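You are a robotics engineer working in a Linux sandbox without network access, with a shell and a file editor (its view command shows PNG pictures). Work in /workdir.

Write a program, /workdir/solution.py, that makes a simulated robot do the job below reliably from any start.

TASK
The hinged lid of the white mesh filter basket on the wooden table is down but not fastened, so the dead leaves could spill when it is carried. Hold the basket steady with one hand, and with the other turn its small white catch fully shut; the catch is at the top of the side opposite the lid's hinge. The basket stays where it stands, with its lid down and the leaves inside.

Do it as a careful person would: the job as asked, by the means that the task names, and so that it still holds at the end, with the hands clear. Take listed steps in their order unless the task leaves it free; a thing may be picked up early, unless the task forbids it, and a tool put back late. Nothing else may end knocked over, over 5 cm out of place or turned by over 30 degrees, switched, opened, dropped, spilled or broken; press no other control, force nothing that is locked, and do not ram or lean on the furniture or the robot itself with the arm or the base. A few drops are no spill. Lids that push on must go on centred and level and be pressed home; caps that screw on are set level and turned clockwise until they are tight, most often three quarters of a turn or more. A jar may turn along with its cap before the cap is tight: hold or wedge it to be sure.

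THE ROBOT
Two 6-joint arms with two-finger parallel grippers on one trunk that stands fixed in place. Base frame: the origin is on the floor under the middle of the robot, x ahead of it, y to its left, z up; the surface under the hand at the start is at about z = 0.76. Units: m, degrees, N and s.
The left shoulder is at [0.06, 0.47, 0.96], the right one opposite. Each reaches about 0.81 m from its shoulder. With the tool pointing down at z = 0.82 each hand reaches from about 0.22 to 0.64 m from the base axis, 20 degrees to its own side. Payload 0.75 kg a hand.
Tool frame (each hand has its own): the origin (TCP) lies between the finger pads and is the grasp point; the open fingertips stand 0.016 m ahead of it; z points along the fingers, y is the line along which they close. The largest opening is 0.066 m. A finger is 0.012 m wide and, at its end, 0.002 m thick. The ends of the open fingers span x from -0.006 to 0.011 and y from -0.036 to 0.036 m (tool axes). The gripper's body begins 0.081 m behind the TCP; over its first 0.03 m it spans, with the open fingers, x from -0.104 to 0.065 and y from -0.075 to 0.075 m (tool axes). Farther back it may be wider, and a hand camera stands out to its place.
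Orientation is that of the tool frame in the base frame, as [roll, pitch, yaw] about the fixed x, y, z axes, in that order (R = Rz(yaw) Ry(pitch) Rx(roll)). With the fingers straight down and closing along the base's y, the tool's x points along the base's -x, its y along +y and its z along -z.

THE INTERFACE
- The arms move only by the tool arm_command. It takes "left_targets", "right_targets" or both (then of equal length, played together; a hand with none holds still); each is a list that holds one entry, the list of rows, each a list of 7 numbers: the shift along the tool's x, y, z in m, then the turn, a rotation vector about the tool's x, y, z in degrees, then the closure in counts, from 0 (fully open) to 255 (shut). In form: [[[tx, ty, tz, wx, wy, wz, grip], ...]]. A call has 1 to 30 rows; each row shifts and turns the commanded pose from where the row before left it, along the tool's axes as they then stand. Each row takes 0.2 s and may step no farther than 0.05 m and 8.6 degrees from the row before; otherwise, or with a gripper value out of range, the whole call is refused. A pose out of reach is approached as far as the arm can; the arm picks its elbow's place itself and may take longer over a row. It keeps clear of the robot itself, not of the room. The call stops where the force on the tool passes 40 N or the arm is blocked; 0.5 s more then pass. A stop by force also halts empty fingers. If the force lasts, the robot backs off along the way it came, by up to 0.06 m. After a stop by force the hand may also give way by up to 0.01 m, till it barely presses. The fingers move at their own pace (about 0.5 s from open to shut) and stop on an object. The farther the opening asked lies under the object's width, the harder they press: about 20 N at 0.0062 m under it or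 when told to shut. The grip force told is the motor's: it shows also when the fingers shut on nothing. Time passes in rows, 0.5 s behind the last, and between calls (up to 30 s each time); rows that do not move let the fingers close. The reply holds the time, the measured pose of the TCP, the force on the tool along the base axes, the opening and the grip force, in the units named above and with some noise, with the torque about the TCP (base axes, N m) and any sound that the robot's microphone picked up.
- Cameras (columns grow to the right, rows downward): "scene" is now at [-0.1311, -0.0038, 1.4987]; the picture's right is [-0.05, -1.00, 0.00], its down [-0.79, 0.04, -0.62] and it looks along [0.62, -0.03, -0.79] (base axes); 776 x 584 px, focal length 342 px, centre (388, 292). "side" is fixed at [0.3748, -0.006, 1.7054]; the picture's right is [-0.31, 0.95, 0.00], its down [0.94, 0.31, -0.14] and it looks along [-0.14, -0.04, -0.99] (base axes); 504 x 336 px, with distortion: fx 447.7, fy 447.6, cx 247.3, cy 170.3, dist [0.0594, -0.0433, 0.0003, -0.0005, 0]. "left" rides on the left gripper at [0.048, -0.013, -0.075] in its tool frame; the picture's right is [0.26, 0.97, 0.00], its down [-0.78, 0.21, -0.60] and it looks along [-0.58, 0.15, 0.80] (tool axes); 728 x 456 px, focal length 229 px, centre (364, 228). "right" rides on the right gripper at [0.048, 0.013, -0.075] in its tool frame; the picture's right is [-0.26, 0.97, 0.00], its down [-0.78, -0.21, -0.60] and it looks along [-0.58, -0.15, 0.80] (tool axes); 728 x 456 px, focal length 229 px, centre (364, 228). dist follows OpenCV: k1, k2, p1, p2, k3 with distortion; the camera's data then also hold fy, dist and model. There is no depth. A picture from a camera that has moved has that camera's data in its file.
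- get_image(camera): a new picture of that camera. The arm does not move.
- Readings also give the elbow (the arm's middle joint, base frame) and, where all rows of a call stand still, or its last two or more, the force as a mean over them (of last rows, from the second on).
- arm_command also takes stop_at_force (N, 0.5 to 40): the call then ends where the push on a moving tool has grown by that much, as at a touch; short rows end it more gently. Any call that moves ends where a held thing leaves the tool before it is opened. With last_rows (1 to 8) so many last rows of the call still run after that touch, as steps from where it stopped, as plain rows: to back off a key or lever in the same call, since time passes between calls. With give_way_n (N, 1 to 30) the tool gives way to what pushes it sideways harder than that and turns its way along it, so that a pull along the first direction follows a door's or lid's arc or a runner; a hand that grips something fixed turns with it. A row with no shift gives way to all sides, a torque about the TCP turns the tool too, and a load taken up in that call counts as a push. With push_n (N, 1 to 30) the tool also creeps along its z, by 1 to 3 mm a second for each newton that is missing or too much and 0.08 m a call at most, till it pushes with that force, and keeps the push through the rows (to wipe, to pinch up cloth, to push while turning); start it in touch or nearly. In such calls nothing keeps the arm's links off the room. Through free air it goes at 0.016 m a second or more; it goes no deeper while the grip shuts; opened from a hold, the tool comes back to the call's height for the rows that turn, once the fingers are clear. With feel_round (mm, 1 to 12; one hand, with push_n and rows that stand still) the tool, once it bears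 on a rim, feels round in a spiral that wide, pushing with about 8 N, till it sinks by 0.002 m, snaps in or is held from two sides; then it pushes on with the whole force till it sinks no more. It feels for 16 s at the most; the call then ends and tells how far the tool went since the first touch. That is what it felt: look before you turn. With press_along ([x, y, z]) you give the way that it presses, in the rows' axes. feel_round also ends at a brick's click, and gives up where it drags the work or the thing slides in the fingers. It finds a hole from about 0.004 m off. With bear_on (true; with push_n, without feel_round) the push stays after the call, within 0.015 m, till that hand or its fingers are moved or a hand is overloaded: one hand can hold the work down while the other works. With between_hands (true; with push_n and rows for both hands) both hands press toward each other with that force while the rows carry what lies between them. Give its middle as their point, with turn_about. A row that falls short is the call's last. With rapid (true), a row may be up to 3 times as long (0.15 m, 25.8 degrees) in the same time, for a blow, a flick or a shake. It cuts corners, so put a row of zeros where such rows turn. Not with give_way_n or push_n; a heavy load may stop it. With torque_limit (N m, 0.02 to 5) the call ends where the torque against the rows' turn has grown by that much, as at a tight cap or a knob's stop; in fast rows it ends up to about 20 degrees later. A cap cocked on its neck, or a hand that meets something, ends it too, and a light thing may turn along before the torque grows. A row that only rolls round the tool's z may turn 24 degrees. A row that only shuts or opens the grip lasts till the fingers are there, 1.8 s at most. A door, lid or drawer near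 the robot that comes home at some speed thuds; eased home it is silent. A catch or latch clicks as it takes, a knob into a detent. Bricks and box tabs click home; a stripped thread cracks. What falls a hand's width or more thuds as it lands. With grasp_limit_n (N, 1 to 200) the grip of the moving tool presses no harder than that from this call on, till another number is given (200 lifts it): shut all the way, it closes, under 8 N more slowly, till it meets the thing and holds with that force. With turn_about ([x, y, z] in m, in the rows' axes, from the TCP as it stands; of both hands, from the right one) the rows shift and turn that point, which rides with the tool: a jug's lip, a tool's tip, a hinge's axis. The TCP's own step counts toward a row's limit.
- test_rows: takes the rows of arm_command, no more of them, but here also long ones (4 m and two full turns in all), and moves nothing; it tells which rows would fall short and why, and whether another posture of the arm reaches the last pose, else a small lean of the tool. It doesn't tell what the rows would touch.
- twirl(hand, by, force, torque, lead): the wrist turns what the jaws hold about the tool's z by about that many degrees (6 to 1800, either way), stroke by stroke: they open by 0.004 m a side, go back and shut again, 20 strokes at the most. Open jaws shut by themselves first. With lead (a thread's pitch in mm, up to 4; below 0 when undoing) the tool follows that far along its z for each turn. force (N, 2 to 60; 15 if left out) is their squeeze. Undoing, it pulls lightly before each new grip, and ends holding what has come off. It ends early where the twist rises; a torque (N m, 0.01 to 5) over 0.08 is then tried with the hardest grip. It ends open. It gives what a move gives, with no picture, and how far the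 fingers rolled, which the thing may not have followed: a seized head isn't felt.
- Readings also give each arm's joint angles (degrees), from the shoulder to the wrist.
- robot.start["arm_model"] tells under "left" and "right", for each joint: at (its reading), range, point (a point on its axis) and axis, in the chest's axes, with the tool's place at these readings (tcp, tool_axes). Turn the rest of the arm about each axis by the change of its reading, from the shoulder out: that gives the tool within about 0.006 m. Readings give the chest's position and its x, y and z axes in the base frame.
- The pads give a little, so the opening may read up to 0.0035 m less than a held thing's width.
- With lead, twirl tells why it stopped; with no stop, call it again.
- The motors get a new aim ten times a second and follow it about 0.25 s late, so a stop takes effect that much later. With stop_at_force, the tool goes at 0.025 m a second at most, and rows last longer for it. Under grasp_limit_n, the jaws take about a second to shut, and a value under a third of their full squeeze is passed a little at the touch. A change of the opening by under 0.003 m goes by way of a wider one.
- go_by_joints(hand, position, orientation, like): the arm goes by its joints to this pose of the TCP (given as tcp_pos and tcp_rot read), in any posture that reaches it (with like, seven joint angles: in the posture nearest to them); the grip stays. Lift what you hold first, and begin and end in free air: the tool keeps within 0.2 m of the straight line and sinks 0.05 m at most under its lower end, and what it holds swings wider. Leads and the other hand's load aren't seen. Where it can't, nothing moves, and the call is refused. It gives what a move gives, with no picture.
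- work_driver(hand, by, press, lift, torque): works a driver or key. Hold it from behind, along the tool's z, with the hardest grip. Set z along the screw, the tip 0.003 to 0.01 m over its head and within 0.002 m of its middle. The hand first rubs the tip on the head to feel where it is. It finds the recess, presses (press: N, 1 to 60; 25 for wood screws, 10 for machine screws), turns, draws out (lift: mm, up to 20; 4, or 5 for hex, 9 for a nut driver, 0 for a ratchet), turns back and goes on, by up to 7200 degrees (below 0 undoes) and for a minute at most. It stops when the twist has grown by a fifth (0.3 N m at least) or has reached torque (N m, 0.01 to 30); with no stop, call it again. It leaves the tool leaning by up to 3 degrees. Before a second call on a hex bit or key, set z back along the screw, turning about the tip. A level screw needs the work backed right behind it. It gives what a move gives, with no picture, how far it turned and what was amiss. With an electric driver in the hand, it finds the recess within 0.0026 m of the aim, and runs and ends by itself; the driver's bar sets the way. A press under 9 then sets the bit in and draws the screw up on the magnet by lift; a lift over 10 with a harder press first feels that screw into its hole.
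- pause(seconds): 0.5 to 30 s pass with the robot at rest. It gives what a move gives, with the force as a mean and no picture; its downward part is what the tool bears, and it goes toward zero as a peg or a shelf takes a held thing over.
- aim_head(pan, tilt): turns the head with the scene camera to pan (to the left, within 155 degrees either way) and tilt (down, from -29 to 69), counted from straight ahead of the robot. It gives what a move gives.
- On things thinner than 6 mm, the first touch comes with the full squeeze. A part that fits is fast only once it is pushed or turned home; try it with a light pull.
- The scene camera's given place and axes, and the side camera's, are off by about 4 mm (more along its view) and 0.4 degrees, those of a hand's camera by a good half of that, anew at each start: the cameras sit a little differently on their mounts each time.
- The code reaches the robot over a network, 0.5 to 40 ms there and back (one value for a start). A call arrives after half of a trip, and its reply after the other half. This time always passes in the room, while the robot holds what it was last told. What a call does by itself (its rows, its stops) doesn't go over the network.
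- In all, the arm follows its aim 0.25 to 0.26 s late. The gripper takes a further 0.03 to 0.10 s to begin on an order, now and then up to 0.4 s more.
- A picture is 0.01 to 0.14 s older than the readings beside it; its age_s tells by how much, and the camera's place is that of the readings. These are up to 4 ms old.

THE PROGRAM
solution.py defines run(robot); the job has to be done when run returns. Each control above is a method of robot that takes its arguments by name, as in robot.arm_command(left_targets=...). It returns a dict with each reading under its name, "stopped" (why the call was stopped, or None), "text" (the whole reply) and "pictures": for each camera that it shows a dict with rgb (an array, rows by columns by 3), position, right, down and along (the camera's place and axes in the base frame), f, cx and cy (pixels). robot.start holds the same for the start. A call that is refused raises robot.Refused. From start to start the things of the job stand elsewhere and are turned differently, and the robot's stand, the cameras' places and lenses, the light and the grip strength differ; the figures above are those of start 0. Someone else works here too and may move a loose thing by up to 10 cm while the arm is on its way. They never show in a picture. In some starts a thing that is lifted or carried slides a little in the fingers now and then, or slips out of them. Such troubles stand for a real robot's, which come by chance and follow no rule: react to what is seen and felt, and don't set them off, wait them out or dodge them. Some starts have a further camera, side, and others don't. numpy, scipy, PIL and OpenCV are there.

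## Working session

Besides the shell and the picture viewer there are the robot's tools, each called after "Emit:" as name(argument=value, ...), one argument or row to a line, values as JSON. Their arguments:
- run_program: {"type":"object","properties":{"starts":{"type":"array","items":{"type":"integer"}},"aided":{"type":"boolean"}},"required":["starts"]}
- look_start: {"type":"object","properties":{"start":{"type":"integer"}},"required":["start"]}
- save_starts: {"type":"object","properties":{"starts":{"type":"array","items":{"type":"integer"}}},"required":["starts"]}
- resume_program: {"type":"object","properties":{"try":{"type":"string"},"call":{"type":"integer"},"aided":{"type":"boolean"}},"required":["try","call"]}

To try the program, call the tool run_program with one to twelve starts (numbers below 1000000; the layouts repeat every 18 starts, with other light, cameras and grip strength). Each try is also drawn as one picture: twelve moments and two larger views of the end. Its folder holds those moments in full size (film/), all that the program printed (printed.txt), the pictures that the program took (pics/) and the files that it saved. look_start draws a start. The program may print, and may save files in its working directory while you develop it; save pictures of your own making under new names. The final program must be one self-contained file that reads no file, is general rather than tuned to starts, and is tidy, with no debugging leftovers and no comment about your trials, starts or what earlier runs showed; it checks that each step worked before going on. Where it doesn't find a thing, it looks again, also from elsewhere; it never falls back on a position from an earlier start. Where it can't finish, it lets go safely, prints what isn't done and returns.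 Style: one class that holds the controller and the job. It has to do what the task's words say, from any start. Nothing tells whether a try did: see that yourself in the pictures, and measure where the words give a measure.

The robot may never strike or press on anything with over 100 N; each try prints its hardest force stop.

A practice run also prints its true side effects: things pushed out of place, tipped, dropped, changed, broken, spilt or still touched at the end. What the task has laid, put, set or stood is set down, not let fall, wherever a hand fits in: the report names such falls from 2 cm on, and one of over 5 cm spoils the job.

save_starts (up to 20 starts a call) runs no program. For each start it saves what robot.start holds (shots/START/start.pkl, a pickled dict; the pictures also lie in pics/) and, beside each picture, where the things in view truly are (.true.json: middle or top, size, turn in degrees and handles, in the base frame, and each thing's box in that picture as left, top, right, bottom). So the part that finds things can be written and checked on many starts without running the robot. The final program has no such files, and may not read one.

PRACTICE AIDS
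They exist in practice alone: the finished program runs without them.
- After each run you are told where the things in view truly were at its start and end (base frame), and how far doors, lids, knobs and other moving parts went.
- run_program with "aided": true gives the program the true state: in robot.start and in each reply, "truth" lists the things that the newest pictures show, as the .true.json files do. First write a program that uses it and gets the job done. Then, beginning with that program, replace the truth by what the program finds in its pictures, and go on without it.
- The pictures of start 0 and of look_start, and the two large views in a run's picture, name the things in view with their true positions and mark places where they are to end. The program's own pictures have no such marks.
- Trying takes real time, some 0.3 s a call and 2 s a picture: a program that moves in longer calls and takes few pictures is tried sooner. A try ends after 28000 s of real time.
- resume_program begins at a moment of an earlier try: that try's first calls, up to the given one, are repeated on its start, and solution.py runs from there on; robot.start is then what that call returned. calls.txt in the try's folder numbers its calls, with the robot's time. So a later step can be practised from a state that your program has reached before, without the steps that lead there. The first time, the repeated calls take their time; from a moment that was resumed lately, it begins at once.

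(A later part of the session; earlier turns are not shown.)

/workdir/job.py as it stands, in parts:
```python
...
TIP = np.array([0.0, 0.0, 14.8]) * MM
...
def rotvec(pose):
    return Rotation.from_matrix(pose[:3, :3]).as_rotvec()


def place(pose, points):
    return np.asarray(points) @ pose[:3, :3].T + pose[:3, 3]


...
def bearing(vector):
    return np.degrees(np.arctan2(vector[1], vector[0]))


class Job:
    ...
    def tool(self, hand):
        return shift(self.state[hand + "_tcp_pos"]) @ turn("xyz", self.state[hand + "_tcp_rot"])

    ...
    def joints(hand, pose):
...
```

Emit:
run_program(
  starts=[900,902,903,906,907,909,910,913,914,917],
)

```text
start 900: the program ran to its end; ended at 95 s after 63 calls; force stops 0; side effects: none; picture: runs/018_start900/film.png
truly, at the start (base frame, m): filter basket middle [0.363, -0.034, 0.839], turned 82.0 degrees; filter basket catch middle [0.366, 0.051, 0.921], turned to 0.0 degrees (shut 90.0, open 0.0); filter basket lid middle [0.361, -0.035, 0.91], turned to -0.0 degrees (shut 0.0, open 120.0); dead leaf middle [0.324, -0.063, 0.771], turned 122.0 degrees; dead leaf middle [0.389, -0.062, 0.771], turned 72.0 degrees; dead leaf middle [0.424, -0.07, 0.771], turned 102.0 degrees; dead leaf middle [0.312, 0.002, 0.771], turned 32.0 degrees; dead leaf middle [0.401, 0.002, 0.771], turned 94.0 degrees; dead leaf middle [0.435, -0.003, 0.771], turned 67.0 degrees; large o-ring middle [0.36, 0.43, 0.762], turned 90.0 degrees; rear right guide roller middle [0.587, -0.367, 0.788], turned to -0.0 degrees (shut 0.0, open 360.0); power switch middle [0.649, 0.372, 0.841], turned to -14.0 degrees (shut -14.0, open 14.0)
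truly, at the end (base frame, m): filter basket middle [0.363, -0.034, 0.839], turned 82.0 degrees; filter basket catch middle [0.369, 0.047, 0.921], turned to 90.0 degrees (shut 90.0, open 0.0); filter basket lid middle [0.361, -0.035, 0.91], turned to -0.0 degrees (shut 0.0, open 120.0); large o-ring middle [0.36, 0.43, 0.762], turned 90.0 degrees; dead leaf middle [0.324, -0.063, 0.771], turned 122.0 degrees; small o-ring middle [0.42, 0.51, 0.762], turned 90.0 degrees; dead leaf middle [0.389, -0.063, 0.771], turned 72.0 degrees; spray bottle middle [0.39, 0.62, 0.895], turned 110.0 degrees; dead leaf middle [0.424, -0.071, 0.771], turned 102.0 degrees; rear right guide roller middle [0.587, -0.367, 0.788], turned to -0.0 degrees (shut 0.0, open 360.0); control box middle [0.59, 0.45, 0.843], turned 90.0 degrees; right hood latch middle [0.7, -0.436, 1.106], turned to 0.0 degrees (shut 90.0, open 0.0); power switch middle [0.649, 0.372, 0.841], turned to -14.0 degrees (shut -14.0, open 14.0); dead leaf middle [0.313, 0.002, 0.771], turned 32.0 degrees; cleaner hood middle [0.66, -0.545, 0.998], turned to 80.0 degrees (shut 0.0, open 100.0); dead leaf middle [0.402, 0.001, 0.771], turned 94.0 degrees
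truly, parts that move: filter basket catch turns from 90 (shut) to 0 (open) degrees: 0 at the start, 0 to 90 on the way, 90 at the end; filter basket lid turns from 0 (shut) to 120 (open) degrees: -0 at the start, -0 to -0 on the way, -0 at the end; rear right guide roller turns from 0 (shut) to 360 (open) degrees: -0 at the start, -0 to -0 on the way, -0 at the end; power switch turns from -14 (shut) to 14 (open) degrees: -14 at the start, -14 to -14 on the way, -14 at the end; test dial turns from -50 (shut) to 50 (open) degrees: 0 at the start, 0 to 0 on the way, 0 at the end; right hood latch turns from 90 (shut) to 0 (open) degrees: 0 at the start, 0 to 0 on the way, 0 at the end; cleaner hood turns from 0 (shut) to 100 (open) degrees: 80 at the start, 80 to 80 on the way, 80 at the end; spray bottle trigger turns from 0 (shut) to 20 (open) degrees: -0 at the start, -0 to -0 on the way, -0 at the end
The catch is shut and the basket stands 0 mm from where it was found.

start 902: the program ran to its end; ended at 122 s after 80 calls; force stops 0; side effects: none; picture: runs/018_start902/film.png
truly, at the start (base frame, m): filter basket middle [0.435, -0.089, 0.839], turned 38.0 degrees; filter basket catch middle [0.496, -0.029, 0.921], turned to 0.0 degrees (shut 90.0, open 0.0); filter basket lid middle [0.433, -0.088, 0.91], turned to -0.0 degrees (shut 0.0, open 120.0); dead leaf middle [0.424, -0.028, 0.771], turned -12.0 degrees; dead leaf middle [0.387, -0.082, 0.771], turned 78.0 degrees; dead leaf middle [0.488, -0.089, 0.771], turned 50.0 degrees; dead leaf middle [0.435, -0.127, 0.771], turned 28.0 degrees; dead leaf middle [0.454, -0.156, 0.771], turned 58.0 degrees; dead leaf middle [0.509, -0.116, 0.771], turned 23.0 degrees; rear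 right guide roller middle [0.587, -0.317, 0.788], turned to -0.0 degrees (shut 0.0, open 360.0); right hood latch middle [0.7, -0.386, 1.106], turned to 0.0 degrees (shut 90.0, open 0.0)
truly, at the end (base frame, m): filter basket middle [0.437, -0.087, 0.839], turned 40.0 degrees; filter basket catch middle [0.496, -0.031, 0.921], turned to 90.0 degrees (shut 90.0, open 0.0); filter basket lid middle [0.435, -0.087, 0.91], turned to -0.0 degrees (shut 0.0, open 120.0); spray bottle trigger middle [0.403, 0.636, 0.985], turned to -0.0 degrees (shut 0.0, open 20.0); large o-ring middle [0.36, 0.48, 0.762], turned 90.0 degrees; dead leaf middle [0.457, -0.155, 0.771], turned 59.0 degrees; dead leaf middle [0.437, -0.126, 0.771], turned 30.0 degrees; dead leaf middle [0.388, -0.082, 0.771], turned 79.0 degrees; right hood latch middle [0.7, -0.386, 1.106], turned to 0.0 degrees (shut 90.0, open 0.0); rear right guide roller middle [0.587, -0.317, 0.788], turned to -0.0 degrees (shut 0.0, open 360.0); cleaner hood middle [0.66, -0.495, 0.998], turned to 80.0 degrees (shut 0.0, open 100.0); dead leaf middle [0.511, -0.113, 0.771], turned 25.0 degrees; dead leaf middle [0.489, -0.087, 0.771], turned 52.0 degrees; dead leaf middle [0.424, -0.027, 0.771], turned -11.0 degrees; small o-ring middle [0.42, 0.56, 0.762], turned 90.0 degrees; control box middle [0.59, 0.5, 0.843], turned 90.0 degrees
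truly, parts that move: filter basket catch turns from 90 (shut) to 0 (open) degrees: 0 at the start, 0 to 90 on the way, 90 at the end; filter basket lid turns from 0 (shut) to 120 (open) degrees: -0 at the start, -0 to -0 on the way, -0 at the end; rear right guide roller turns from 0 (shut) to 360 (open) degrees: -0 at the start, -0 to -0 on the way, -0 at the end; right hood latch turns from 90 (shut) to 0 (open) degrees: 0 at the start, 0 to 0 on the way, 0 at the end; power switch turns from -14 (shut) to 14 (open) degrees: -14 at the start, -14 to -14 on the way, -14 at the end; cleaner hood turns from 0 (shut) to 100 (open) degrees: 80 at the start, 80 to 80 on the way, 80 at the end; rear right wheel turns from 0 (shut) to 360 (open) degrees: -0 at the start, -0 to -0 on the way, -0 at the end; spray bottle trigger turns from 0 (shut) to 20 (open) degrees: -0 at the start, -0 to -0 on the way, -0 at the end
The catch is shut and the basket stands 2 mm from where it was found.

start 903: the program ran to its end; ended at 106 s after 73 calls; force stops 0; side effects: none; picture: runs/018_start903/film.png
truly, at the start (base frame, m): filter basket middle [0.425, -0.065, 0.839], turned 127.0 degrees; filter basket catch middle [0.368, -0.002, 0.921], turned to 0.0 degrees (shut 90.0, open 0.0); filter basket lid middle [0.424, -0.067, 0.91], turned to -0.0 degrees (shut 0.0, open 120.0); dead leaf middle [0.418, -0.113, 0.771], turned 167.0 degrees; dead leaf middle [0.427, -0.012, 0.771], turned 139.0 degrees; dead leaf middle [0.364, -0.075, 0.771], turned 77.0 degrees; dead leaf middle [0.455, 0.008, 0.771], turned 112.0 degrees; dead leaf middle [0.464, -0.066, 0.771], turned 117.0 degrees; dead leaf middle [0.494, -0.047, 0.771], turned 147.0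 degrees; rear right guide roller middle [0.587, -0.367, 0.788], turned to -0.0 degrees (shut 0.0, open 360.0); rear right wheel middle [0.672, -0.366, 0.835], turned to -0.0 degrees (shut 0.0, open 360.0); right hood latch middle [0.7, -0.436, 1.106], turned to 0.0 degrees (shut 90.0, open 0.0); large o-ring middle [0.36, 0.43, 0.762], turned 90.0 degrees; cleaner hood middle [0.66, -0.545, 0.998], turned to 80.0 degrees (shut 0.0, open 100.0)
truly, at the end (base frame, m): filter basket middle [0.426, -0.066, 0.839], turned 126.0 degrees; filter basket catch middle [0.374, -0.003, 0.921], turned to 88.2 degrees (shut 90.0, open 0.0); spray bottle trigger middle [0.403, 0.586, 0.985], turned to -0.0 degrees (shut 0.0, open 20.0); filter basket lid middle [0.425, -0.068, 0.91], turned to -0.0 degrees (shut 0.0, open 120.0); large o-ring middle [0.36, 0.43, 0.762], turned 90.0 degrees; dead leaf middle [0.418, -0.114, 0.771], turned 166.0 degrees; dead leaf middle [0.365, -0.075, 0.771], turned 76.0 degrees; small o-ring middle [0.42, 0.51, 0.762], turned 90.0 degrees; spray bottle middle [0.39, 0.62, 0.895], turned 110.0 degrees; control box middle [0.59, 0.45, 0.843], turned 90.0 degrees; rear right guide roller middle [0.587, -0.367, 0.788], turned to -0.0 degrees (shut 0.0, open 360.0); dead leaf middle [0.465, -0.067, 0.771], turned 116.0 degrees; right hood latch middle [0.7, -0.436, 1.106], turned to 0.0 degrees (shut 90.0, open 0.0); power switch middle [0.649, 0.372, 0.841], turned to -14.0 degrees (shut -14.0, open 14.0); cleaner hood middle [0.66, -0.545, 0.998], turned to 80.0 degrees (shut 0.0, open 100.0); dead leaf middle [0.429, -0.013, 0.771], turned 138.0 degrees
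truly, parts that move: filter basket catch turns from 90 (shut) to 0 (open) degrees: 0 at the start, 0 to 90 on the way, 88.2 at the end; filter basket lid turns from 0 (shut) to 120 (open) degrees: -0 at the start, -0 to -0 on the way, -0 at the end; rear right guide roller turns from 0 (shut) to 360 (open) degrees: -0 at the start, -0 to -0 on the way, -0 at the end; rear right wheel turns from 0 (shut) to 360 (open) degrees: -0 at the start, -0 to -0 on the way, -0 at the end; right hood latch turns from 90 (shut) to 0 (open) degrees: 0 at the start, 0 to 0 on the way, 0 at the end; cleaner hood turns from 0 (shut) to 100 (open) degrees: 80 at the start, 80 to 80 on the way, 80 at the end; power switch turns from -14 (shut) to 14 (open) degrees: -14 at the start, -14 to -14 on the way, -14 at the end; spray bottle trigger turns from 0 (shut) to 20 (open) degrees: -0 at the start, -0 to -0 on the way, -0 at the end
The catch is shut and the basket stands 1 mm from where it was found.

start 906: the program ran to its end; ended at 139 s after 92 calls; force stops 0; side effects: none; picture: runs/018_start906/film.png
truly, at the start (base frame, m): filter basket middle [0.492, -0.025, 0.839], turned 161.0 degrees; filter basket catch middle [0.409, -0.006, 0.921], turned to 0.0 degrees (shut 90.0, open 0.0); filter basket lid middle [0.493, -0.027, 0.91], turned to -0.0 degrees (shut 0.0, open 120.0); dead leaf middle [0.447, -0.067, 0.771], turned 111.0 degrees; dead leaf middle [0.476, 0.052, 0.771], turned 146.0 degrees; dead leaf middle [0.513, -0.069, 0.771], turned -159.0 degrees; dead leaf middle [0.539, 0.027, 0.771], turned -179.0 degrees; rear right guide roller middle [0.587, -0.217, 0.788], turned to -0.0 degrees (shut 0.0, open 360.0); rear right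 wheel middle [0.672, -0.216, 0.835], turned to -0.0 degrees (shut 0.0, open 360.0); right hood latch middle [0.7, -0.286, 1.106], turned to 0.0 degrees (shut 90.0, open 0.0); cleaner hood middle [0.66, -0.395, 0.998], turned to 80.0 degrees (shut 0.0, open 100.0)
truly, at the end (base frame, m): filter basket middle [0.493, -0.027, 0.839], turned 161.0 degrees; filter basket catch middle [0.414, -0.006, 0.921], turned to 89.0 degrees (shut 90.0, open 0.0); filter basket lid middle [0.494, -0.03, 0.91], turned to -0.0 degrees (shut 0.0, open 120.0); cleaner hood middle [0.66, -0.395, 0.998], turned to 80.0 degrees (shut 0.0, open 100.0); right hood latch middle [0.7, -0.286, 1.106], turned to 0.0 degrees (shut 90.0, open 0.0); dead leaf middle [0.448, -0.07, 0.771], turned 111.0 degrees; rear right guide roller middle [0.587, -0.217, 0.788], turned to -0.0 degrees (shut 0.0, open 360.0); large o-ring middle [0.36, 0.58, 0.762], turned 90.0 degrees; dead leaf middle [0.476, 0.049, 0.771], turned 146.0 degrees; dead leaf middle [0.514, -0.071, 0.771], turned -159.0 degrees
truly, parts that move: filter basket catch turns from 90 (shut) to 0 (open) degrees: 0 at the start, 0 to 90 on the way, 89 at the end; filter basket lid turns from 0 (shut) to 120 (open) degrees: -0 at the start, -0 to -0 on the way, -0 at the end; rear right guide roller turns from 0 (shut) to 360 (open) degrees: -0 at the start, -0 to -0 on the way, -0 at the end; rear right wheel turns from 0 (shut) to 360 (open) degrees: -0 at the start, -0 to -0 on the way, -0 at the end; right hood latch turns from 90 (shut) to 0 (open) degrees: 0 at the start, 0 to 0 on the way, 0 at the end; cleaner hood turns from 0 (shut) to 100 (open) degrees: 80 at the start, 80 to 80 on the way, 80 at the end; front right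 wheel turns from 0 (shut) to 360 (open) degrees: -0 at the start, -0 to -0 on the way, -0 at the end; left hood latch turns from 90 (shut) to 0 (open) degrees: 0 at the start, 0 to 0 on the way, 0 at the end
The catch is shut and the basket stands 2 mm from where it was found.

start 907: the program ran to its end; ended at 589 s after 401 calls; force stops 0; side effects: none; picture: runs/018_start907/film.png
truly, at the start (base frame, m): filter basket middle [0.489, 0.044, 0.839], turned -117.0 degrees; filter basket catch middle [0.459, -0.035, 0.921], turned to 0.0 degrees (shut 90.0, open 0.0); spray bottle trigger middle [0.403, 0.636, 0.985], turned to -0.0 degrees (shut 0.0, open 20.0); spray bottle middle [0.39, 0.67, 0.895], turned 110.0 degrees; filter basket lid middle [0.491, 0.045, 0.91], turned to -0.0 degrees (shut 0.0, open 120.0); small o-ring middle [0.42, 0.56, 0.762], turned 90.0 degrees; rear right guide roller middle [0.587, -0.317, 0.788], turned to -0.0 degrees (shut 0.0, open 360.0); dead leaf middle [0.441, 0.023, 0.771], turned -104.0 degrees; dead leaf middle [0.525, -0.006, 0.771], turned -167.0 degrees; rear right wheel middle [0.672, -0.316, 0.835], turned to -0.0 degrees (shut 0.0, open 360.0); large o-ring middle [0.36, 0.48, 0.762], turned 90.0 degrees; right hood latch middle [0.7, -0.386, 1.106], turned to 0.0 degrees (shut 90.0, open 0.0); dead leaf middle [0.473, 0.08, 0.771], turned -126.0 degrees; control box middle [0.59, 0.5, 0.843], turned 90.0 degrees; cleaner hood middle [0.66, -0.495, 0.998], turned to 80.0 degrees (shut 0.0, open 100.0); start button middle [0.647, 0.567, 0.839], slid to -0.0 (shut 0.0, open 0.003)
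truly, at the end (base frame, m): filter basket middle [0.489, 0.043, 0.839], turned -116.0 degrees; filter basket catch middle [0.46, -0.036, 0.921], turned to 0.0 degrees (shut 90.0, open 0.0); filter basket lid middle [0.492, 0.043, 0.91], turned to -0.0 degrees (shut 0.0, open 120.0); spray bottle trigger middle [0.403, 0.636, 0.985], turned to -0.0 degrees (shut 0.0, open 20.0); large o-ring middle [0.36, 0.48, 0.762], turned 90.0 degrees; rear right guide roller middle [0.587, -0.317, 0.788], turned to -0.0 degrees (shut 0.0, open 360.0); dead leaf middle [0.473, 0.078, 0.771], turned -126.0 degrees; right hood latch middle [0.7, -0.386, 1.106], turned to 0.0 degrees (shut 90.0, open 0.0); cleaner hood middle [0.66, -0.495, 0.998], turned to 80.0 degrees (shut 0.0, open 100.0); small o-ring middle [0.42, 0.56, 0.762], turned 90.0 degrees; control box middle [0.59, 0.5, 0.843], turned 90.0 degrees; dead leaf middle [0.442, 0.021, 0.771], turned -104.0 degrees; power switch middle [0.649, 0.422, 0.841], turned to -14.0 degrees (shut -14.0, open 14.0); spray bottle middle [0.39, 0.67, 0.895], turned 110.0 degrees; rear right wheel middle [0.672, -0.316, 0.835], turned to -0.0 degrees (shut 0.0, open 360.0)
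truly, parts that move: filter basket catch turns from 90 (shut) to 0 (open) degrees: 0 at the start, 0 to 0 on the way, 0 at the end; spray bottle trigger turns from 0 (shut) to 20 (open) degrees: -0 at the start, -0 to -0 on the way, -0 at the end; filter basket lid turns from 0 (shut) to 120 (open) degrees: -0 at the start, -0 to -0 on the way, -0 at the end; rear right guide roller turns from 0 (shut) to 360 (open) degrees: -0 at the start, -0 to -0 on the way, -0 at the end; rear right wheel turns from 0 (shut) to 360 (open) degrees: -0 at the start, -0 to -0 on the way, -0 at the end; right hood latch turns from 90 (shut) to 0 (open) degrees: 0 at the start, 0 to 0 on the way, 0 at the end; cleaner hood turns from 0 (shut) to 100 (open) degrees: 80 at the start, 80 to 80 on the way, 80 at the end; start button slides from 0 (shut) to 3 (open) mm: -0 at the start, -0 to -0 on the way, -0 at the end
Setback: the left hand does not get to its place
Setback: the left hand does not get to its place
Setback: the left hand does not get to its place
Setback: the left hand does not get to its place
Setback: the left hand does not get to its place
Setback: the left hand does not get to its place
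Not done: the catch was not seen fully shut.

start 909: the program ran to its end; ended at 107 s after 69 calls; force stops 0; side effects: none; picture: runs/018_start909/film.png
truly, at the start (base frame, m): filter basket middle [0.422, 0.043, 0.839], turned -102.0 degrees; filter basket catch middle [0.413, -0.042, 0.921], turned to 0.0 degrees (shut 90.0, open 0.0); filter basket lid middle [0.424, 0.044, 0.91], turned to -0.0 degrees (shut 0.0, open 120.0); dead leaf middle [0.364, 0.083, 0.771], turned -82.0 degrees; dead leaf middle [0.348, 0.017, 0.771], turned -117.0 degrees; dead leaf middle [0.381, 0.01, 0.771], turned -90.0 degrees; dead leaf middle [0.398, 0.073, 0.771], turned -112.0 degrees; dead leaf middle [0.47, 0.003, 0.771], turned -152.0 degrees; dead leaf middle [0.463, 0.069, 0.771], turned -62.0 degrees; large o-ring middle [0.41, 0.43, 0.762], turned 90.0 degrees; spray bottle trigger middle [0.452, 0.586, 0.985], turned to -0.0 degrees (shut 0.0, open 20.0)
truly, at the end (base frame, m): filter basket middle [0.419, 0.043, 0.839], turned -102.0 degrees; filter basket catch middle [0.407, -0.038, 0.921], turned to 89.4 degrees (shut 90.0, open 0.0); filter basket lid middle [0.421, 0.044, 0.91], turned to -0.0 degrees (shut 0.0, open 120.0); spray bottle trigger middle [0.452, 0.586, 0.985], turned to -0.0 degrees (shut 0.0, open 20.0); large o-ring middle [0.41, 0.43, 0.762], turned 90.0 degrees; dead leaf middle [0.361, 0.084, 0.771], turned -82.0 degrees; small o-ring middle [0.47, 0.51, 0.762], turned 90.0 degrees; dead leaf middle [0.46, 0.069, 0.771], turned -62.0 degrees; spray bottle middle [0.44, 0.62, 0.895], turned 110.0 degrees; dead leaf middle [0.345, 0.018, 0.771], turned -117.0 degrees; dead leaf middle [0.378, 0.01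, 0.771], turned -90.0 degrees; control box middle [0.64, 0.45, 0.843], turned 90.0 degrees
truly, parts that move: filter basket catch turns from 90 (shut) to 0 (open) degrees: 0 at the start, 0 to 90 on the way, 89.4 at the end; filter basket lid turns from 0 (shut) to 120 (open) degrees: -0 at the start, -0 to -0 on the way, -0 at the end; spray bottle trigger turns from 0 (shut) to 20 (open) degrees: -0 at the start, -0 to -0 on the way, -0 at the end; rear right guide roller turns from 0 (shut) to 360 (open) degrees: -0 at the start, -0 to -0 on the way, -0 at the end
The catch is shut and the basket stands 3 mm from where it was found.

start 910: the program ran to its end; ended at 109 s after 73 calls; force stops 0; side effects: none; picture: runs/018_start910/film.png
truly, at the start (base frame, m): filter basket middle [0.421, -0.043, 0.839], turned -90.0 degrees; filter basket catch middle [0.431, -0.128, 0.921], turned to 0.0 degrees (shut 90.0, open 0.0); filter basket lid middle [0.423, -0.042, 0.91], turned to -0.0 degrees (shut 0.0, open 120.0); dead leaf middle [0.356, -0.016, 0.771], turned -70.0 degrees; dead leaf middle [0.391, -0.019, 0.771], turned -100.0 degrees; dead leaf middle [0.354, -0.084, 0.771], turned -105.0 degrees; dead leaf middle [0.388, -0.084, 0.771], turned -78.0 degrees; dead leaf middle [0.476, -0.072, 0.771], turned -140.0 degrees; rear right guide roller middle [0.637, -0.317, 0.788], turned to -0.0 degrees (shut 0.0, open 360.0); right hood latch middle [0.75, -0.386, 1.106], turned to 0.0 degrees (shut 90.0, open 0.0); cleaner hood middle [0.71, -0.495, 0.998], turned to 80.0 degrees (shut 0.0, open 100.0); rear right wheel middle [0.722, -0.316, 0.835], turned to -0.0 degrees (shut 0.0, open 360.0); pool cleaner middle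 [0.788, -0.496, 0.845], turned 90.0 degrees
truly, at the end (base frame, m): filter basket middle [0.421, -0.044, 0.839], turned -90.0 degrees; filter basket catch middle [0.427, -0.125, 0.921], turned to 89.3 degrees (shut 90.0, open 0.0); filter basket lid middle [0.423, -0.042, 0.91], turned to -0.0 degrees (shut 0.0, open 120.0); large o-ring middle [0.41, 0.48, 0.762], turned 90.0 degrees; spray bottle trigger middle [0.453, 0.636, 0.985], turned to -0.0 degrees (shut 0.0, open 20.0); dead leaf middle [0.388, -0.084, 0.771], turned -78.0 degrees; dead leaf middle [0.476, -0.072, 0.771], turned -140.0 degrees; dead leaf middle [0.391, -0.019, 0.771], turned -100.0 degrees; rear right guide roller middle [0.637, -0.317, 0.788], turned to -0.0 degrees (shut 0.0, open 360.0); small o-ring middle [0.47, 0.56, 0.762], turned 90.0 degrees
truly, parts that move: filter basket catch turns from 90 (shut) to 0 (open) degrees: 0 at the start, 0 to 90 on the way, 89.3 at the end; filter basket lid turns from 0 (shut) to 120 (open) degrees: -0 at the start, -0 to -0 on the way, -0 at the end; rear right guide roller turns from 0 (shut) to 360 (open) degrees: -0 at the start, -0 to -0 on the way, -0 at the end; right hood latch turns from 90 (shut) to 0 (open) degrees: 0 at the start, 0 to 0 on the way, 0 at the end; cleaner hood turns from 0 (shut) to 100 (open) degrees: 80 at the start, 80 to 80 on the way, 80 at the end; rear right wheel turns from 0 (shut) to 360 (open) degrees: -0 at the start, -0 to -0 on the way, -0 at the end; spray bottle trigger turns from 0 (shut) to 20 (open) degrees: -0 at the start, -0 to -0 on the way, -0 at the end
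The catch is shut and the basket stands 1 mm from where it was found.

start 913: the program ran to its end; ended at 152 s after 106 calls; force stops 0; side effects: none; picture: runs/018_start913/film.png
truly, at the start (base frame, m): filter basket middle [0.471, -0.142, 0.839], turned 84.0 degrees; filter basket catch middle [0.471, -0.057, 0.921], turned to 0.0 degrees (shut 90.0, open 0.0); filter basket lid middle [0.469, -0.143, 0.91], turned to -0.0 degrees (shut 0.0, open 120.0); dead leaf middle [0.433, -0.173, 0.771], turned 124.0 degrees; dead leaf middle [0.419, -0.108, 0.771], turned 34.0 degrees; dead leaf middle [0.498, -0.169, 0.771], turned 74.0 degrees; dead leaf middle [0.533, -0.176, 0.771], turned 104.0 degrees; dead leaf middle [0.508, -0.105, 0.771], turned 96.0 degrees; dead leaf middle [0.542, -0.109, 0.771], turned 69.0 degrees; rear right guide roller middle [0.587, -0.317, 0.788], turned to -0.0 degrees (shut 0.0, open 360.0); rear right wheel middle [0.672, -0.316, 0.835], turned to -0.0 degrees (shut 0.0, open 360.0); cleaner hood middle [0.66, -0.495, 0.998], turned to 80.0 degrees (shut 0.0, open 100.0)
truly, at the end (base frame, m): filter basket middle [0.471, -0.144, 0.839], turned 84.0 degrees; filter basket catch middle [0.475, -0.062, 0.921], turned to 90.0 degrees (shut 90.0, open 0.0); filter basket lid middle [0.469, -0.145, 0.91], turned to -0.0 degrees (shut 0.0, open 120.0); dead leaf middle [0.433, -0.174, 0.771], turned 123.0 degrees; spray bottle trigger middle [0.403, 0.636, 0.985], turned to -0.0 degrees (shut 0.0, open 20.0); large o-ring middle [0.36, 0.48, 0.762], turned 90.0 degrees; dead leaf middle [0.42, -0.109, 0.771], turned 33.0 degrees; dead leaf middle [0.499, -0.172, 0.771], turned 74.0 degrees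; dead leaf middle [0.533, -0.179, 0.771], turned 104.0 degrees; rear right guide roller middle [0.587, -0.317, 0.788], turned to -0.0 degrees (shut 0.0, open 360.0); right hood latch middle [0.7, -0.386, 1.106], turned to 0.0 degrees (shut 90.0, open 0.0); dead leaf middle [0.509, -0.107, 0.771], turned 95.0 degrees; cleaner hood middle [0.66, -0.495, 0.998], turned to 80.0 degrees (shut 0.0, open 100.0); small o-ring middle [0.42, 0.56, 0.762], turned 90.0 degrees; dead leaf middle [0.543, -0.111, 0.771], turned 69.0 degrees; control box middle [0.59, 0.5, 0.843], turned 90.0 degrees
truly, parts that move: filter basket catch turns from 90 (shut) to 0 (open) degrees: 0 at the start, 0 to 90 on the way, 90 at the end; filter basket lid turns from 0 (shut) to 120 (open) degrees: -0 at the start, -0 to -0 on the way, -0 at the end; rear right guide roller turns from 0 (shut) to 360 (open) degrees: -0 at the start, -0 to -0 on the way, -0 at the end; rear right wheel turns from 0 (shut) to 360 (open) degrees: -0 at the start, -0 to -0 on the way, -0 at the end; cleaner hood turns from 0 (shut) to 100 (open) degrees: 80 at the start, 80 to 80 on the way, 80 at the end; power switch turns from -14 (shut) to 14 (open) degrees: -14 at the start, -14 to -14 on the way, -14 at the end; spray bottle trigger turns from 0 (shut) to 20 (open) degrees: -0 at the start, -0 to -0 on the way, -0 at the end; right hood latch turns from 90 (shut) to 0 (open) degrees: 0 at the start, 0 to 0 on the way, 0 at the end
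The catch is shut and the basket stands 1 mm from where it was found.

start 914: the program ran to its end; ended at 78 s after 48 calls; force stops 0; side effects: none; picture: runs/018_start914/film.png
truly, at the start (base frame, m): filter basket middle [0.429, 0.12, 0.839], turned -119.0 degrees; filter basket catch middle [0.396, 0.042, 0.921], turned to 0.0 degrees (shut 90.0, open 0.0); filter basket lid middle [0.431, 0.12, 0.91], turned to -0.0 degrees (shut 0.0, open 120.0); dead leaf middle [0.38, 0.101, 0.771], turned -107.0 degrees; dead leaf middle [0.463, 0.068, 0.771], turned -169.0 degrees; dead leaf middle [0.35, 0.117, 0.771], turned -134.0 degrees; dead leaf middle [0.385, 0.176, 0.771], turned -99.0 degrees; dead leaf middle [0.414, 0.156, 0.771], turned -129.0 degrees; dead leaf middle [0.476, 0.133, 0.771], turned -79.0 degrees; spray bottle trigger middle [0.453, 0.636, 0.985], turned to -0.0 degrees (shut 0.0, open 20.0); large o-ring middle [0.41, 0.48, 0.762], turned 90.0 degrees; rear right guide roller middle [0.637, -0.317, 0.788], turned to -0.0 degrees (shut 0.0, open 360.0)
truly, at the end (base frame, m): filter basket middle [0.428, 0.121, 0.839], turned -118.0 degrees; filter basket catch middle [0.394, 0.047, 0.921], turned to 90.0 degrees (shut 90.0, open 0.0); filter basket lid middle [0.43, 0.121, 0.91], turned to -0.0 degrees (shut 0.0, open 120.0); dead leaf middle [0.384, 0.176, 0.771], turned -98.0 degrees; dead leaf middle [0.413, 0.157, 0.771], turned -128.0 degrees; dead leaf middle [0.349, 0.118, 0.771], turned -133.0 degrees; dead leaf middle [0.379, 0.101, 0.771], turned -107.0 degrees; large o-ring middle [0.41, 0.48, 0.762], turned 90.0 degrees; spray bottle trigger middle [0.453, 0.636, 0.985], turned to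 -0.0 degrees (shut 0.0, open 20.0); dead leaf middle [0.475, 0.135, 0.771], turned -79.0 degrees; dead leaf middle [0.462, 0.07, 0.771], turned -168.0 degrees; rear right guide roller middle [0.637, -0.317, 0.788], turned to -0.0 degrees (shut 0.0, open 360.0); small o-ring middle [0.47, 0.56, 0.762], turned 90.0 degrees
truly, parts that move: filter basket catch turns from 90 (shut) to 0 (open) degrees: 0 at the start, 0 to 90 on the way, 90 at the end; filter basket lid turns from 0 (shut) to 120 (open) degrees: -0 at the start, -0 to -0 on the way, -0 at the end; spray bottle trigger turns from 0 (shut) to 20 (open) degrees: -0 at the start, -0 to -0 on the way, -0 at the end; rear right guide roller turns from 0 (shut) to 360 (open) degrees: -0 at the start, -0 to -0 on the way, -0 at the end; power switch turns from -14 (shut) to 14 (open) degrees: -14 at the start, -14 to -14 on the way, -14 at the end
The catch is shut and the basket stands 1 mm from where it was found.

start 917: the program ran to its end; ended at 74 s after 48 calls; force stops 0; side effects: none; picture: runs/018_start917/film.png
truly, at the start (base frame, m): filter basket middle [0.424, 0.043, 0.839], turned -140.0 degrees; filter basket catch middle [0.365, -0.019, 0.921], turned to 0.0 degrees (shut 90.0, open 0.0); filter basket lid middle [0.426, 0.042, 0.91], turned to -0.0 degrees (shut 0.0, open 120.0); dead leaf middle [0.437, -0.018, 0.771], turned 170.0 degrees; dead leaf middle [0.403, 0.11, 0.771], turned -120.0 degrees; dead leaf middle [0.371, 0.042, 0.771], turned -128.0 degrees; dead leaf middle [0.423, 0.081, 0.771], turned -150.0 degrees; dead leaf middle [0.349, 0.068, 0.771], turned -155.0 degrees; dead leaf middle [0.473, 0.038, 0.771], turned -100.0 degrees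; rear right guide roller middle [0.637, -0.167, 0.788], turned to -0.0 degrees (shut 0.0, open 360.0); rear right wheel middle [0.722, -0.166, 0.835], turned to -0.0 degrees (shut 0.0, open 360.0); right hood latch middle [0.75, -0.236, 1.106], turned to 0.0 degrees (shut 90.0, open 0.0); cleaner hood middle [0.71, -0.345, 0.998], turned to 80.0 degrees (shut 0.0, open 100.0)
truly, at the end (base frame, m): filter basket middle [0.426, 0.041, 0.839], turned -140.0 degrees; filter basket catch middle [0.366, -0.015, 0.921], turned to 88.0 degrees (shut 90.0, open 0.0); filter basket lid middle [0.428, 0.041, 0.91], turned to -0.0 degrees (shut 0.0, open 120.0); dead leaf middle [0.405, 0.109, 0.771], turned -120.0 degrees; dead leaf middle [0.351, 0.067, 0.771], turned -155.0 degrees; dead leaf middle [0.425, 0.08, 0.771], turned -150.0 degrees; dead leaf middle [0.373, 0.041, 0.771], turned -128.0 degrees; cleaner hood middle [0.71, -0.345, 0.998], turned to 80.0 degrees (shut 0.0, open 100.0); dead leaf middle [0.438, -0.019, 0.771], turned 170.0 degrees; dead leaf middle [0.474, 0.036, 0.771], turned -101.0 degrees
truly, parts that move: filter basket catch turns from 90 (shut) to 0 (open) degrees: 0 at the start, 0 to 90 on the way, 88 at the end; filter basket lid turns from 0 (shut) to 120 (open) degrees: -0 at the start, -0 to -0 on the way, -0 at the end; rear right guide roller turns from 0 (shut) to 360 (open) degrees: -0 at the start, -0 to -0 on the way, -0 at the end; rear right wheel turns from 0 (shut) to 360 (open) degrees: -0 at the start, -0 to -0 on the way, -0 at the end; right hood latch turns from 90 (shut) to 0 (open) degrees: 0 at the start, 0 to 0 on the way, 0 at the end; cleaner hood turns from 0 (shut) to 100 (open) degrees: 80 at the start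, 80 to 80 on the way, 80 at the end
The catch is shut and the basket stands 3 mm from where it was found.
```

View /workdir/runs/018_start907/film.png

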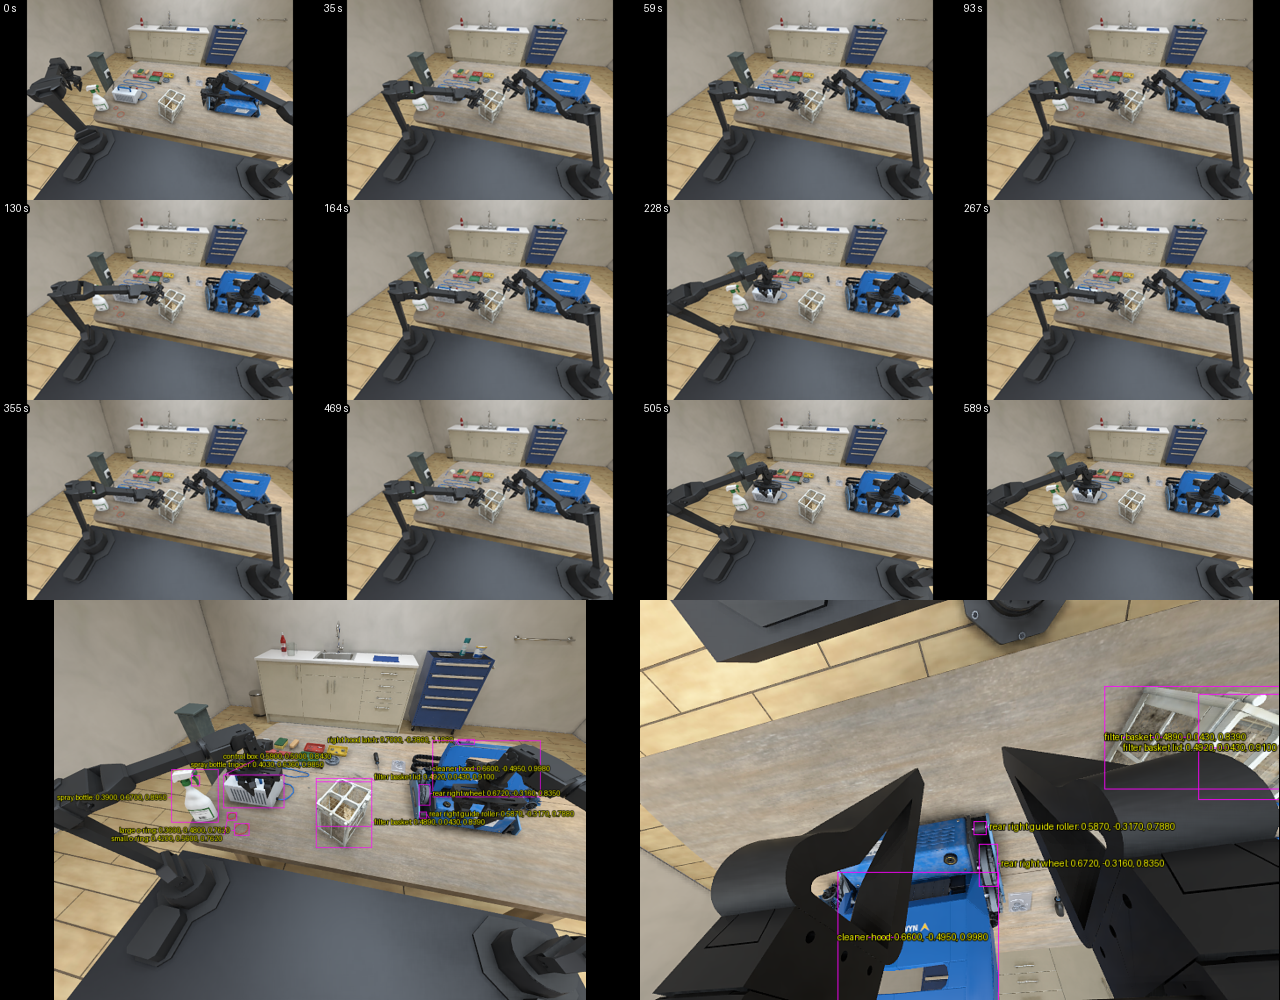

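```bash
cd /workdir && ls runs/018_start907 runs/018_start907/pics | head -60; head -c 5000 runs/018_start907/calls.txt; echo; cat dbg.py; cat pr.py; sed -n 322,340p job.py
```

```text
runs/018_start907:
calls.txt
film
film.png
pics
printed.txt
solution.py

runs/018_start907/pics:
000_left.json
000_left.png
000_right.json
000_right.png
000_scene.json
000_scene.png
000_side.json
000_side.png
006_scene.json
006_scene.png
010_left.json
010_left.png
014_right.json
014_right.png
015_left.json
015_left.png
026_left.json
026_left.png
037_left.json
037_left.png
048_left.json
048_left.png
059_left.json
059_left.png
070_left.json
070_left.png
081_left.json
081_left.png
092_left.json
092_left.png
101_scene.json
101_scene.png
105_left.json
105_left.png
108_right.json
108_right.png
109_left.json
109_left.png
120_left.json
120_left.png
126_left.json
126_left.png
136_left.json
136_left.png
146_left.json
146_left.png
156_left.json
156_left.png
166_left.json
166_left.png
176_left.json
1 1.2 s arm_command
2 7.2 s arm_command
3 8.2 s arm_command
4 10.5 s arm_command
5 10.6 s get_image
6 14.5 s arm_command
7 18.1 s arm_command
8 18.2 s get_image
9 19.9 s arm_command
10 24.0 s arm_command
11 24.0 s get_image
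12 24.8 s get_image
13 28.2 s arm_command
14 29.8 s arm_command
15 31.3 s arm_command
16 32.7 s arm_command
17 34.0 s arm_command
18 35.4 s arm_command
19 36.7 s arm_command
20 38.1 s arm_command
21 38.1 s get_image
22 39.6 s arm_command
23 41.0 s arm_command
24 42.4 s arm_command
25 43.7 s arm_command
26 45.1 s arm_command
27 46.6 s arm_command
28 48.2 s arm_command
29 49.5 s arm_command
30 49.5 s get_image
31 51.6 s arm_command
32 53.2 s arm_command
33 54.7 s arm_command
34 56.3 s arm_command
35 57.6 s arm_command
36 59.0 s arm_command
37 60.4 s arm_command
38 61.7 s arm_command
39 61.7 s get_image
40 63.4 s arm_command
41 64.8 s arm_command
42 66.1 s arm_command
43 67.5 s arm_command
44 68.8 s arm_command
45 70.4 s arm_command
46 71.8 s arm_command
47 73.1 s arm_command
48 73.2 s get_image
49 74.6 s arm_command
50 76.0 s arm_command
51 77.3 s arm_command
52 78.7 s arm_command
53 80.3 s arm_command
54 81.8 s arm_command
55 83.2 s arm_command
56 84.5 s arm_command
57 84.6 s get_image
58 86.0 s arm_command
59 87.4 s arm_command
60 89.0 s arm_command
61 90.3 s arm_command
62 91.7 s arm_command
63 93.0 s arm_command
64 94.3 s arm_command
65 95.9 s arm_command
66 95.9 s get_image
67 97.6 s arm_command
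68 99.0 s arm_command
69 100.3 s arm_command
70 101.7 s arm_command
71 103.2 s arm_command
72 104.8 s arm_command
73 106.1 s arm_command
74 107.5 s arm_command
75 107.5 s get_image
76 108.9 s arm_command
77 111.5 s arm_command
78 112.7 s arm_command
79 116.7 s arm_command
80 117.7 s arm_command
81 121.7 s arm_command
82 121.7 s get_image
83 126.0 s arm_command
84 129.6 s arm_command
85 129.6 s get_image
86 131.2 s arm_command
87 135.2 s arm_command
88 135.2 s get_image
89 135.8 s get_image
90 139.1 s arm_command
91 140.6 s arm_command
92 142.4 s arm_command
93 143.8 s arm_command
94 145.1 s arm_command
95 146.5 s arm_command
96 147.8 s arm_command
97 149.2 s arm_command
98 149.2 s get_image
99 150.7 s arm_command
100 152.0 s arm_command
101 153.6 s arm_command
102 155.2 s arm_command
103 155.2 s get_image
104 157.3 s arm_command
105 158.8 s arm_command
106 160.4 s arm_command
107 161.8 s arm_command
108 163.1 s arm_command
109 164.5 s arm_command
110 165.8 s arm_command
111 167.2 s arm_command
112 167.2 s get_image
113 169.0 s arm_command
114 170.3 s arm_command
115 171.7 s arm_command
116 173.2 s arm_command
117 174.6 s arm_command
118 175.9 s arm_command
119 177.3 s arm_command
120 178.7 s arm_command
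121 178.7 s get_image
122 180.2 s arm_command
123 181.8 s arm_command
124 183.3 s arm_command
125 184.7 s arm_command
126 186.0 s arm_command
127 187.4 s arm_command
128 188.9 s arm_command
129 190.3 s arm_command
130 190.3 s get_image
131 191.8 s arm_command
132 193.2 s arm_command
133 194.5 s arm_command
134 196.1 s arm_command
135 197.7 s arm_command
136 199.0 s arm_command
137 200.4 s arm_command
138 201.7 s arm_command
139 201.8 s get_image
140 203.5 s arm_command
141 204.8 s arm_command
142 206.2 s arm_command
143 207.5 s arm_command
144 209.1 s arm_command
145 210.6 s arm_command
146 212.0 s arm_command
147 213.3 s arm_command
148 213.4 s get_image
149 214.8 s arm_command
150 217.3 s arm_command
151 218.7 s arm_command
152 222.7 s arm_command
153 223.6 s arm_command
154 227.6 s arm_command
155 227.7 s get_image
156 231.3 s arm_command
157 234.9 s arm_command
158 234.9 s get_image
159 236.4 s arm_command
160 240.4 s arm_command
161 240.4 s get_image
162 241.3 s get_image
163 244.6 s arm_command
164 246.3 s arm_command
165 247.9 s arm_command
166 249.2 s arm_command
167 250.6 s arm_command
168 251.9 s arm_command
169 253.3 s arm_command
170 254.7 s arm_command
171 254.7 s get_image
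172 256.2 s arm_command
173 257.6 s arm_command
174 258.9 s arm_command
175 260.3 s arm_command
176 261.6 s arm_command
177 263.2 s arm_command
178 264.7 s arm_command
179 264.8 s get_image
180 266.9 s arm_command
181 268.4 s arm_command
182 270.0 s arm_command
183 271.3 s arm_command
184 272.7 s arm_command
185 274.0 s arm_command
186 275.4 s arm_command
187 276.8 s arm_command
188 276.8 s get_image
189 278.5 s arm_command
190 279.8 s arm_command
191 281.2 s arm_command
192 282.5 s arm_command
193 284.1 s arm_command
194 285.4 s arm_command
195 286.8 s arm_command
196 288.2 s arm_command
197 288.2 s get_image
198 289.7 s arm_command
199 291.0 s arm_command
200 292.6 s arm_command
201 294.0 s arm_command
202 295.3 s arm_command
203 296.7 s arm_command
204 298.0 s arm_command
205 299.4 s arm_command
206 299.4 s get_image
207 301.1 s arm_command
208 302.5 s arm_command
209 303.8 s arm_command
210 305.2 s arm_command
211 306.5 s arm_command
212 307.9 s arm_command
213 309.2 s arm_command
214 310.8 s arm_command
215 310.8 s get_image
216 312.5 s arm_command
217 313.9 s arm_command
218 315.2 s arm_command
219 316.6 s


class Dbg(Job):
    def __init__(self, robot):
        super().__init__(robot)
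        self.rec = []; self.calls = 0
        np.set_printoptions(precision=1, suppress=True, linewidth=200)
    def tr(self):
        T = {o["name"]: o for o in self.state.get("truth", [])}
        b, c = T.get("filter basket"), T.get("filter basket catch")
        return "%s %s" % ((b["centre"], b["yaw"]) if b else "", "CATCH %.1f" % c["now"] if c else "")
    def play(self, hand, poses, **o):
        ok = super().play(hand, poses, **o); self.calls += 1
        if not ok: print("STOP", self.state["stopped"])
        return ok
    def plan(self, b):
        p = super().plan(b); print("plan", b[:2, 3] * 1000, "%.0f" % bearing(b[:3, 0]), p[0], p[1][:3, 3] * 1000, p[2], p[3]); return p
    def snap(self, name):
        g = self.robot.get_image
        def gi(**k):
            r = g(**k)
            if "truth" in r: self.state["truth"] = r["truth"]
            return r
        self.robot.get_image = gi
        try: self.pic = super().snap(name)
        finally: self.robot.get_image = g
        return self.pic
    def sight(self, hand, afresh=False):
        try: rel = super().sight(hand, afresh)
        except RuntimeError:
            print("LOST", hand, self.quality, self.tr()); raise
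        p, T = self.view
        self.rec.append(dict(tag="%d" % len(self.rec), hand=hand, T=T, mount=self.mount[hand], width=self.opening(hand), pic={k: p[k] for k in ("rgb", "f", "cx", "cy", "clear")}, truth=self.state.get("truth")))
        print(" %2d %s n%d" % (len(self.rec) - 1, hand[0], self.calls), "%d/%d" % self.quality, "tip", place(rel, TIP) * 1000, "lean %.0f lat %.0f yaw %.1f bend %.0f w %.1f F %.0f" % (np.degrees(np.arccos(-rel[2, 2])), np.degrees(np.arcsin(rel[2, 1])), (bearing(np.cross(rel[:3, 1], UP)) - 91.1 + 30) % 180 - 30, self.joints(hand, self.tool(hand))[2], self.opening(hand) * 1000, self.state[hand + "_finger_force"]), "seen", self.seen[hand][:3, 3] * 1000, self.tr())
        self.calls = 0
        return rel
    def fit(self, *a, **k):
        r = super().fit(*a, **k); self.quality = r[1:]; return r
    def peek(self, hand, tag):
        if hand in self.lowered and self.state.get("truth"):
            keep = dict(self.seen); print(tag, end="")
            try: self.sight(hand)
            except RuntimeError: pass
            self.seen = keep
    def set_grip(self, hand, w, **o):
        r = super().set_grip(hand, w, **o); self.peek(hand, "grip"); return r
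    def heave(self, hand, h):
        if h == 0.0005: self.peek(hand, "done")
        r = super().heave(hand, h)
        if h == 0.0005: self.peek(hand, "ease")
        return r
    def catch_angle(self, *a):
        r = super().catch_angle(*a); print("ANGLE %d %.2f" % r, self.tr()); self.rec[-1]["tag"] = "look"; return r


def run(robot):
    J = Dbg(robot)
    try: J.run()
    finally:
        import pickle; pickle.dump(J.rec, open("rec.pkl", "wb"))
import sys, re, glob
for pat in sys.argv[1:]:
    for d in sorted(glob.glob(pat)):
        print("==", d)
        for l in open(d + "/printed.txt"):
            l = l.rstrip()
            l = re.sub(r"seen \[.*?\] ", "", l); l = re.sub(r"\(\[.*?\], .*?\) ", "", l); l = re.sub(r" +", " ", l)
            print(l[:140])
        hand_turn = Rotation.from_euler("ZY", [waist, shoulder + elbow]).inv() * Rotation.from_matrix(pose[:3, :3])
        return np.degrees([waist, shoulder, elbow, *hand_turn.as_euler("ZYZ")])

    @staticmethod
    def pose_of(hand, joints):
        return (shift(SHOULDER[hand]) @ turn("ZY", joints[:2]) @ shift(0, 0, UPPER_ARM) @ turn("y", joints[2])
                @ shift(0, 0, FOREARM) @ turn("ZYZ", joints[3:]) @ shift(0, 0, HAND_LENGTH))

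    @staticmethod
    def line(start, goal, step=0.025, angle=7.0):
        spin, way = rotvec(inv(start) @ goal), goal[:3, 3] - start[:3, 3]
        count = int(np.ceil(max(1, norm(way) / step, np.degrees(norm(spin)) / angle)))
        return [shift(way * s) @ start @ twist(np.r_[spin * s, 0, 0, 0]) for s in np.arange(1, count + 1) / count]

    def play(self, hand, poses, **options):
        """Command these poses one after another; False if the arm was stopped."""
        for first in range(0, len(poses), 30):
            part = poses[first:first + 30]
            steps = [inv(before) @ after for before, after in zip([self.aim[hand]] + part, part)]
```

```bash
cd /workdir && cat > dbg2.py <<'EOF'


class Dbg2(Job):
    def __init__(self, robot):
        super().__init__(robot)
        np.set_printoptions(precision=2, suppress=True, linewidth=200)
        self.goal = None; self.n = 0
    def plan(self, b):
        self.n += 1
        if self.n > 1: raise SystemExit
        p = super().plan(b); print("plan", b[:2, 3] * 1000, "%.0f" % bearing(b[:3, 0]), p[0], p[1][:3, 3] * 1000, p[2], p[3]); return p
    def settle(self, hand, goal, tol):
        self.goal = goal; print("settle", hand, tol, "want", self.joints(hand, goal))
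        super().settle(hand, goal, tol); self.goal = None
    def play(self, hand, poses, **o):
        ok = super().play(hand, poses, **o)
        if self.goal is not None:
            now = self.joints(hand, self.tool(hand))
            print("  now-want", now - self.joints(hand, self.goal), "aim-now", self.joints(hand, self.aim[hand]) - now, "tip", (place(self.tool(hand), TIP) - place(self.goal, TIP)) * 1000, "rot %.1f" % np.degrees(norm(rotvec(inv(self.tool(hand)) @ self.goal))), np.array(self.state[hand + "_joint angles"]), ok)
        return ok
    def sight(self, hand, afresh=False):
        r = super().sight(hand, afresh); print("sight", hand, place(r, TIP) * 1000, self.seen[hand][:3, 3] * 1000); return r


def run(robot):
    try: Dbg2(robot).run()
    except SystemExit: pass
EOF
cat job.py dbg2.py > solution.py
```

```text
(no output)
```

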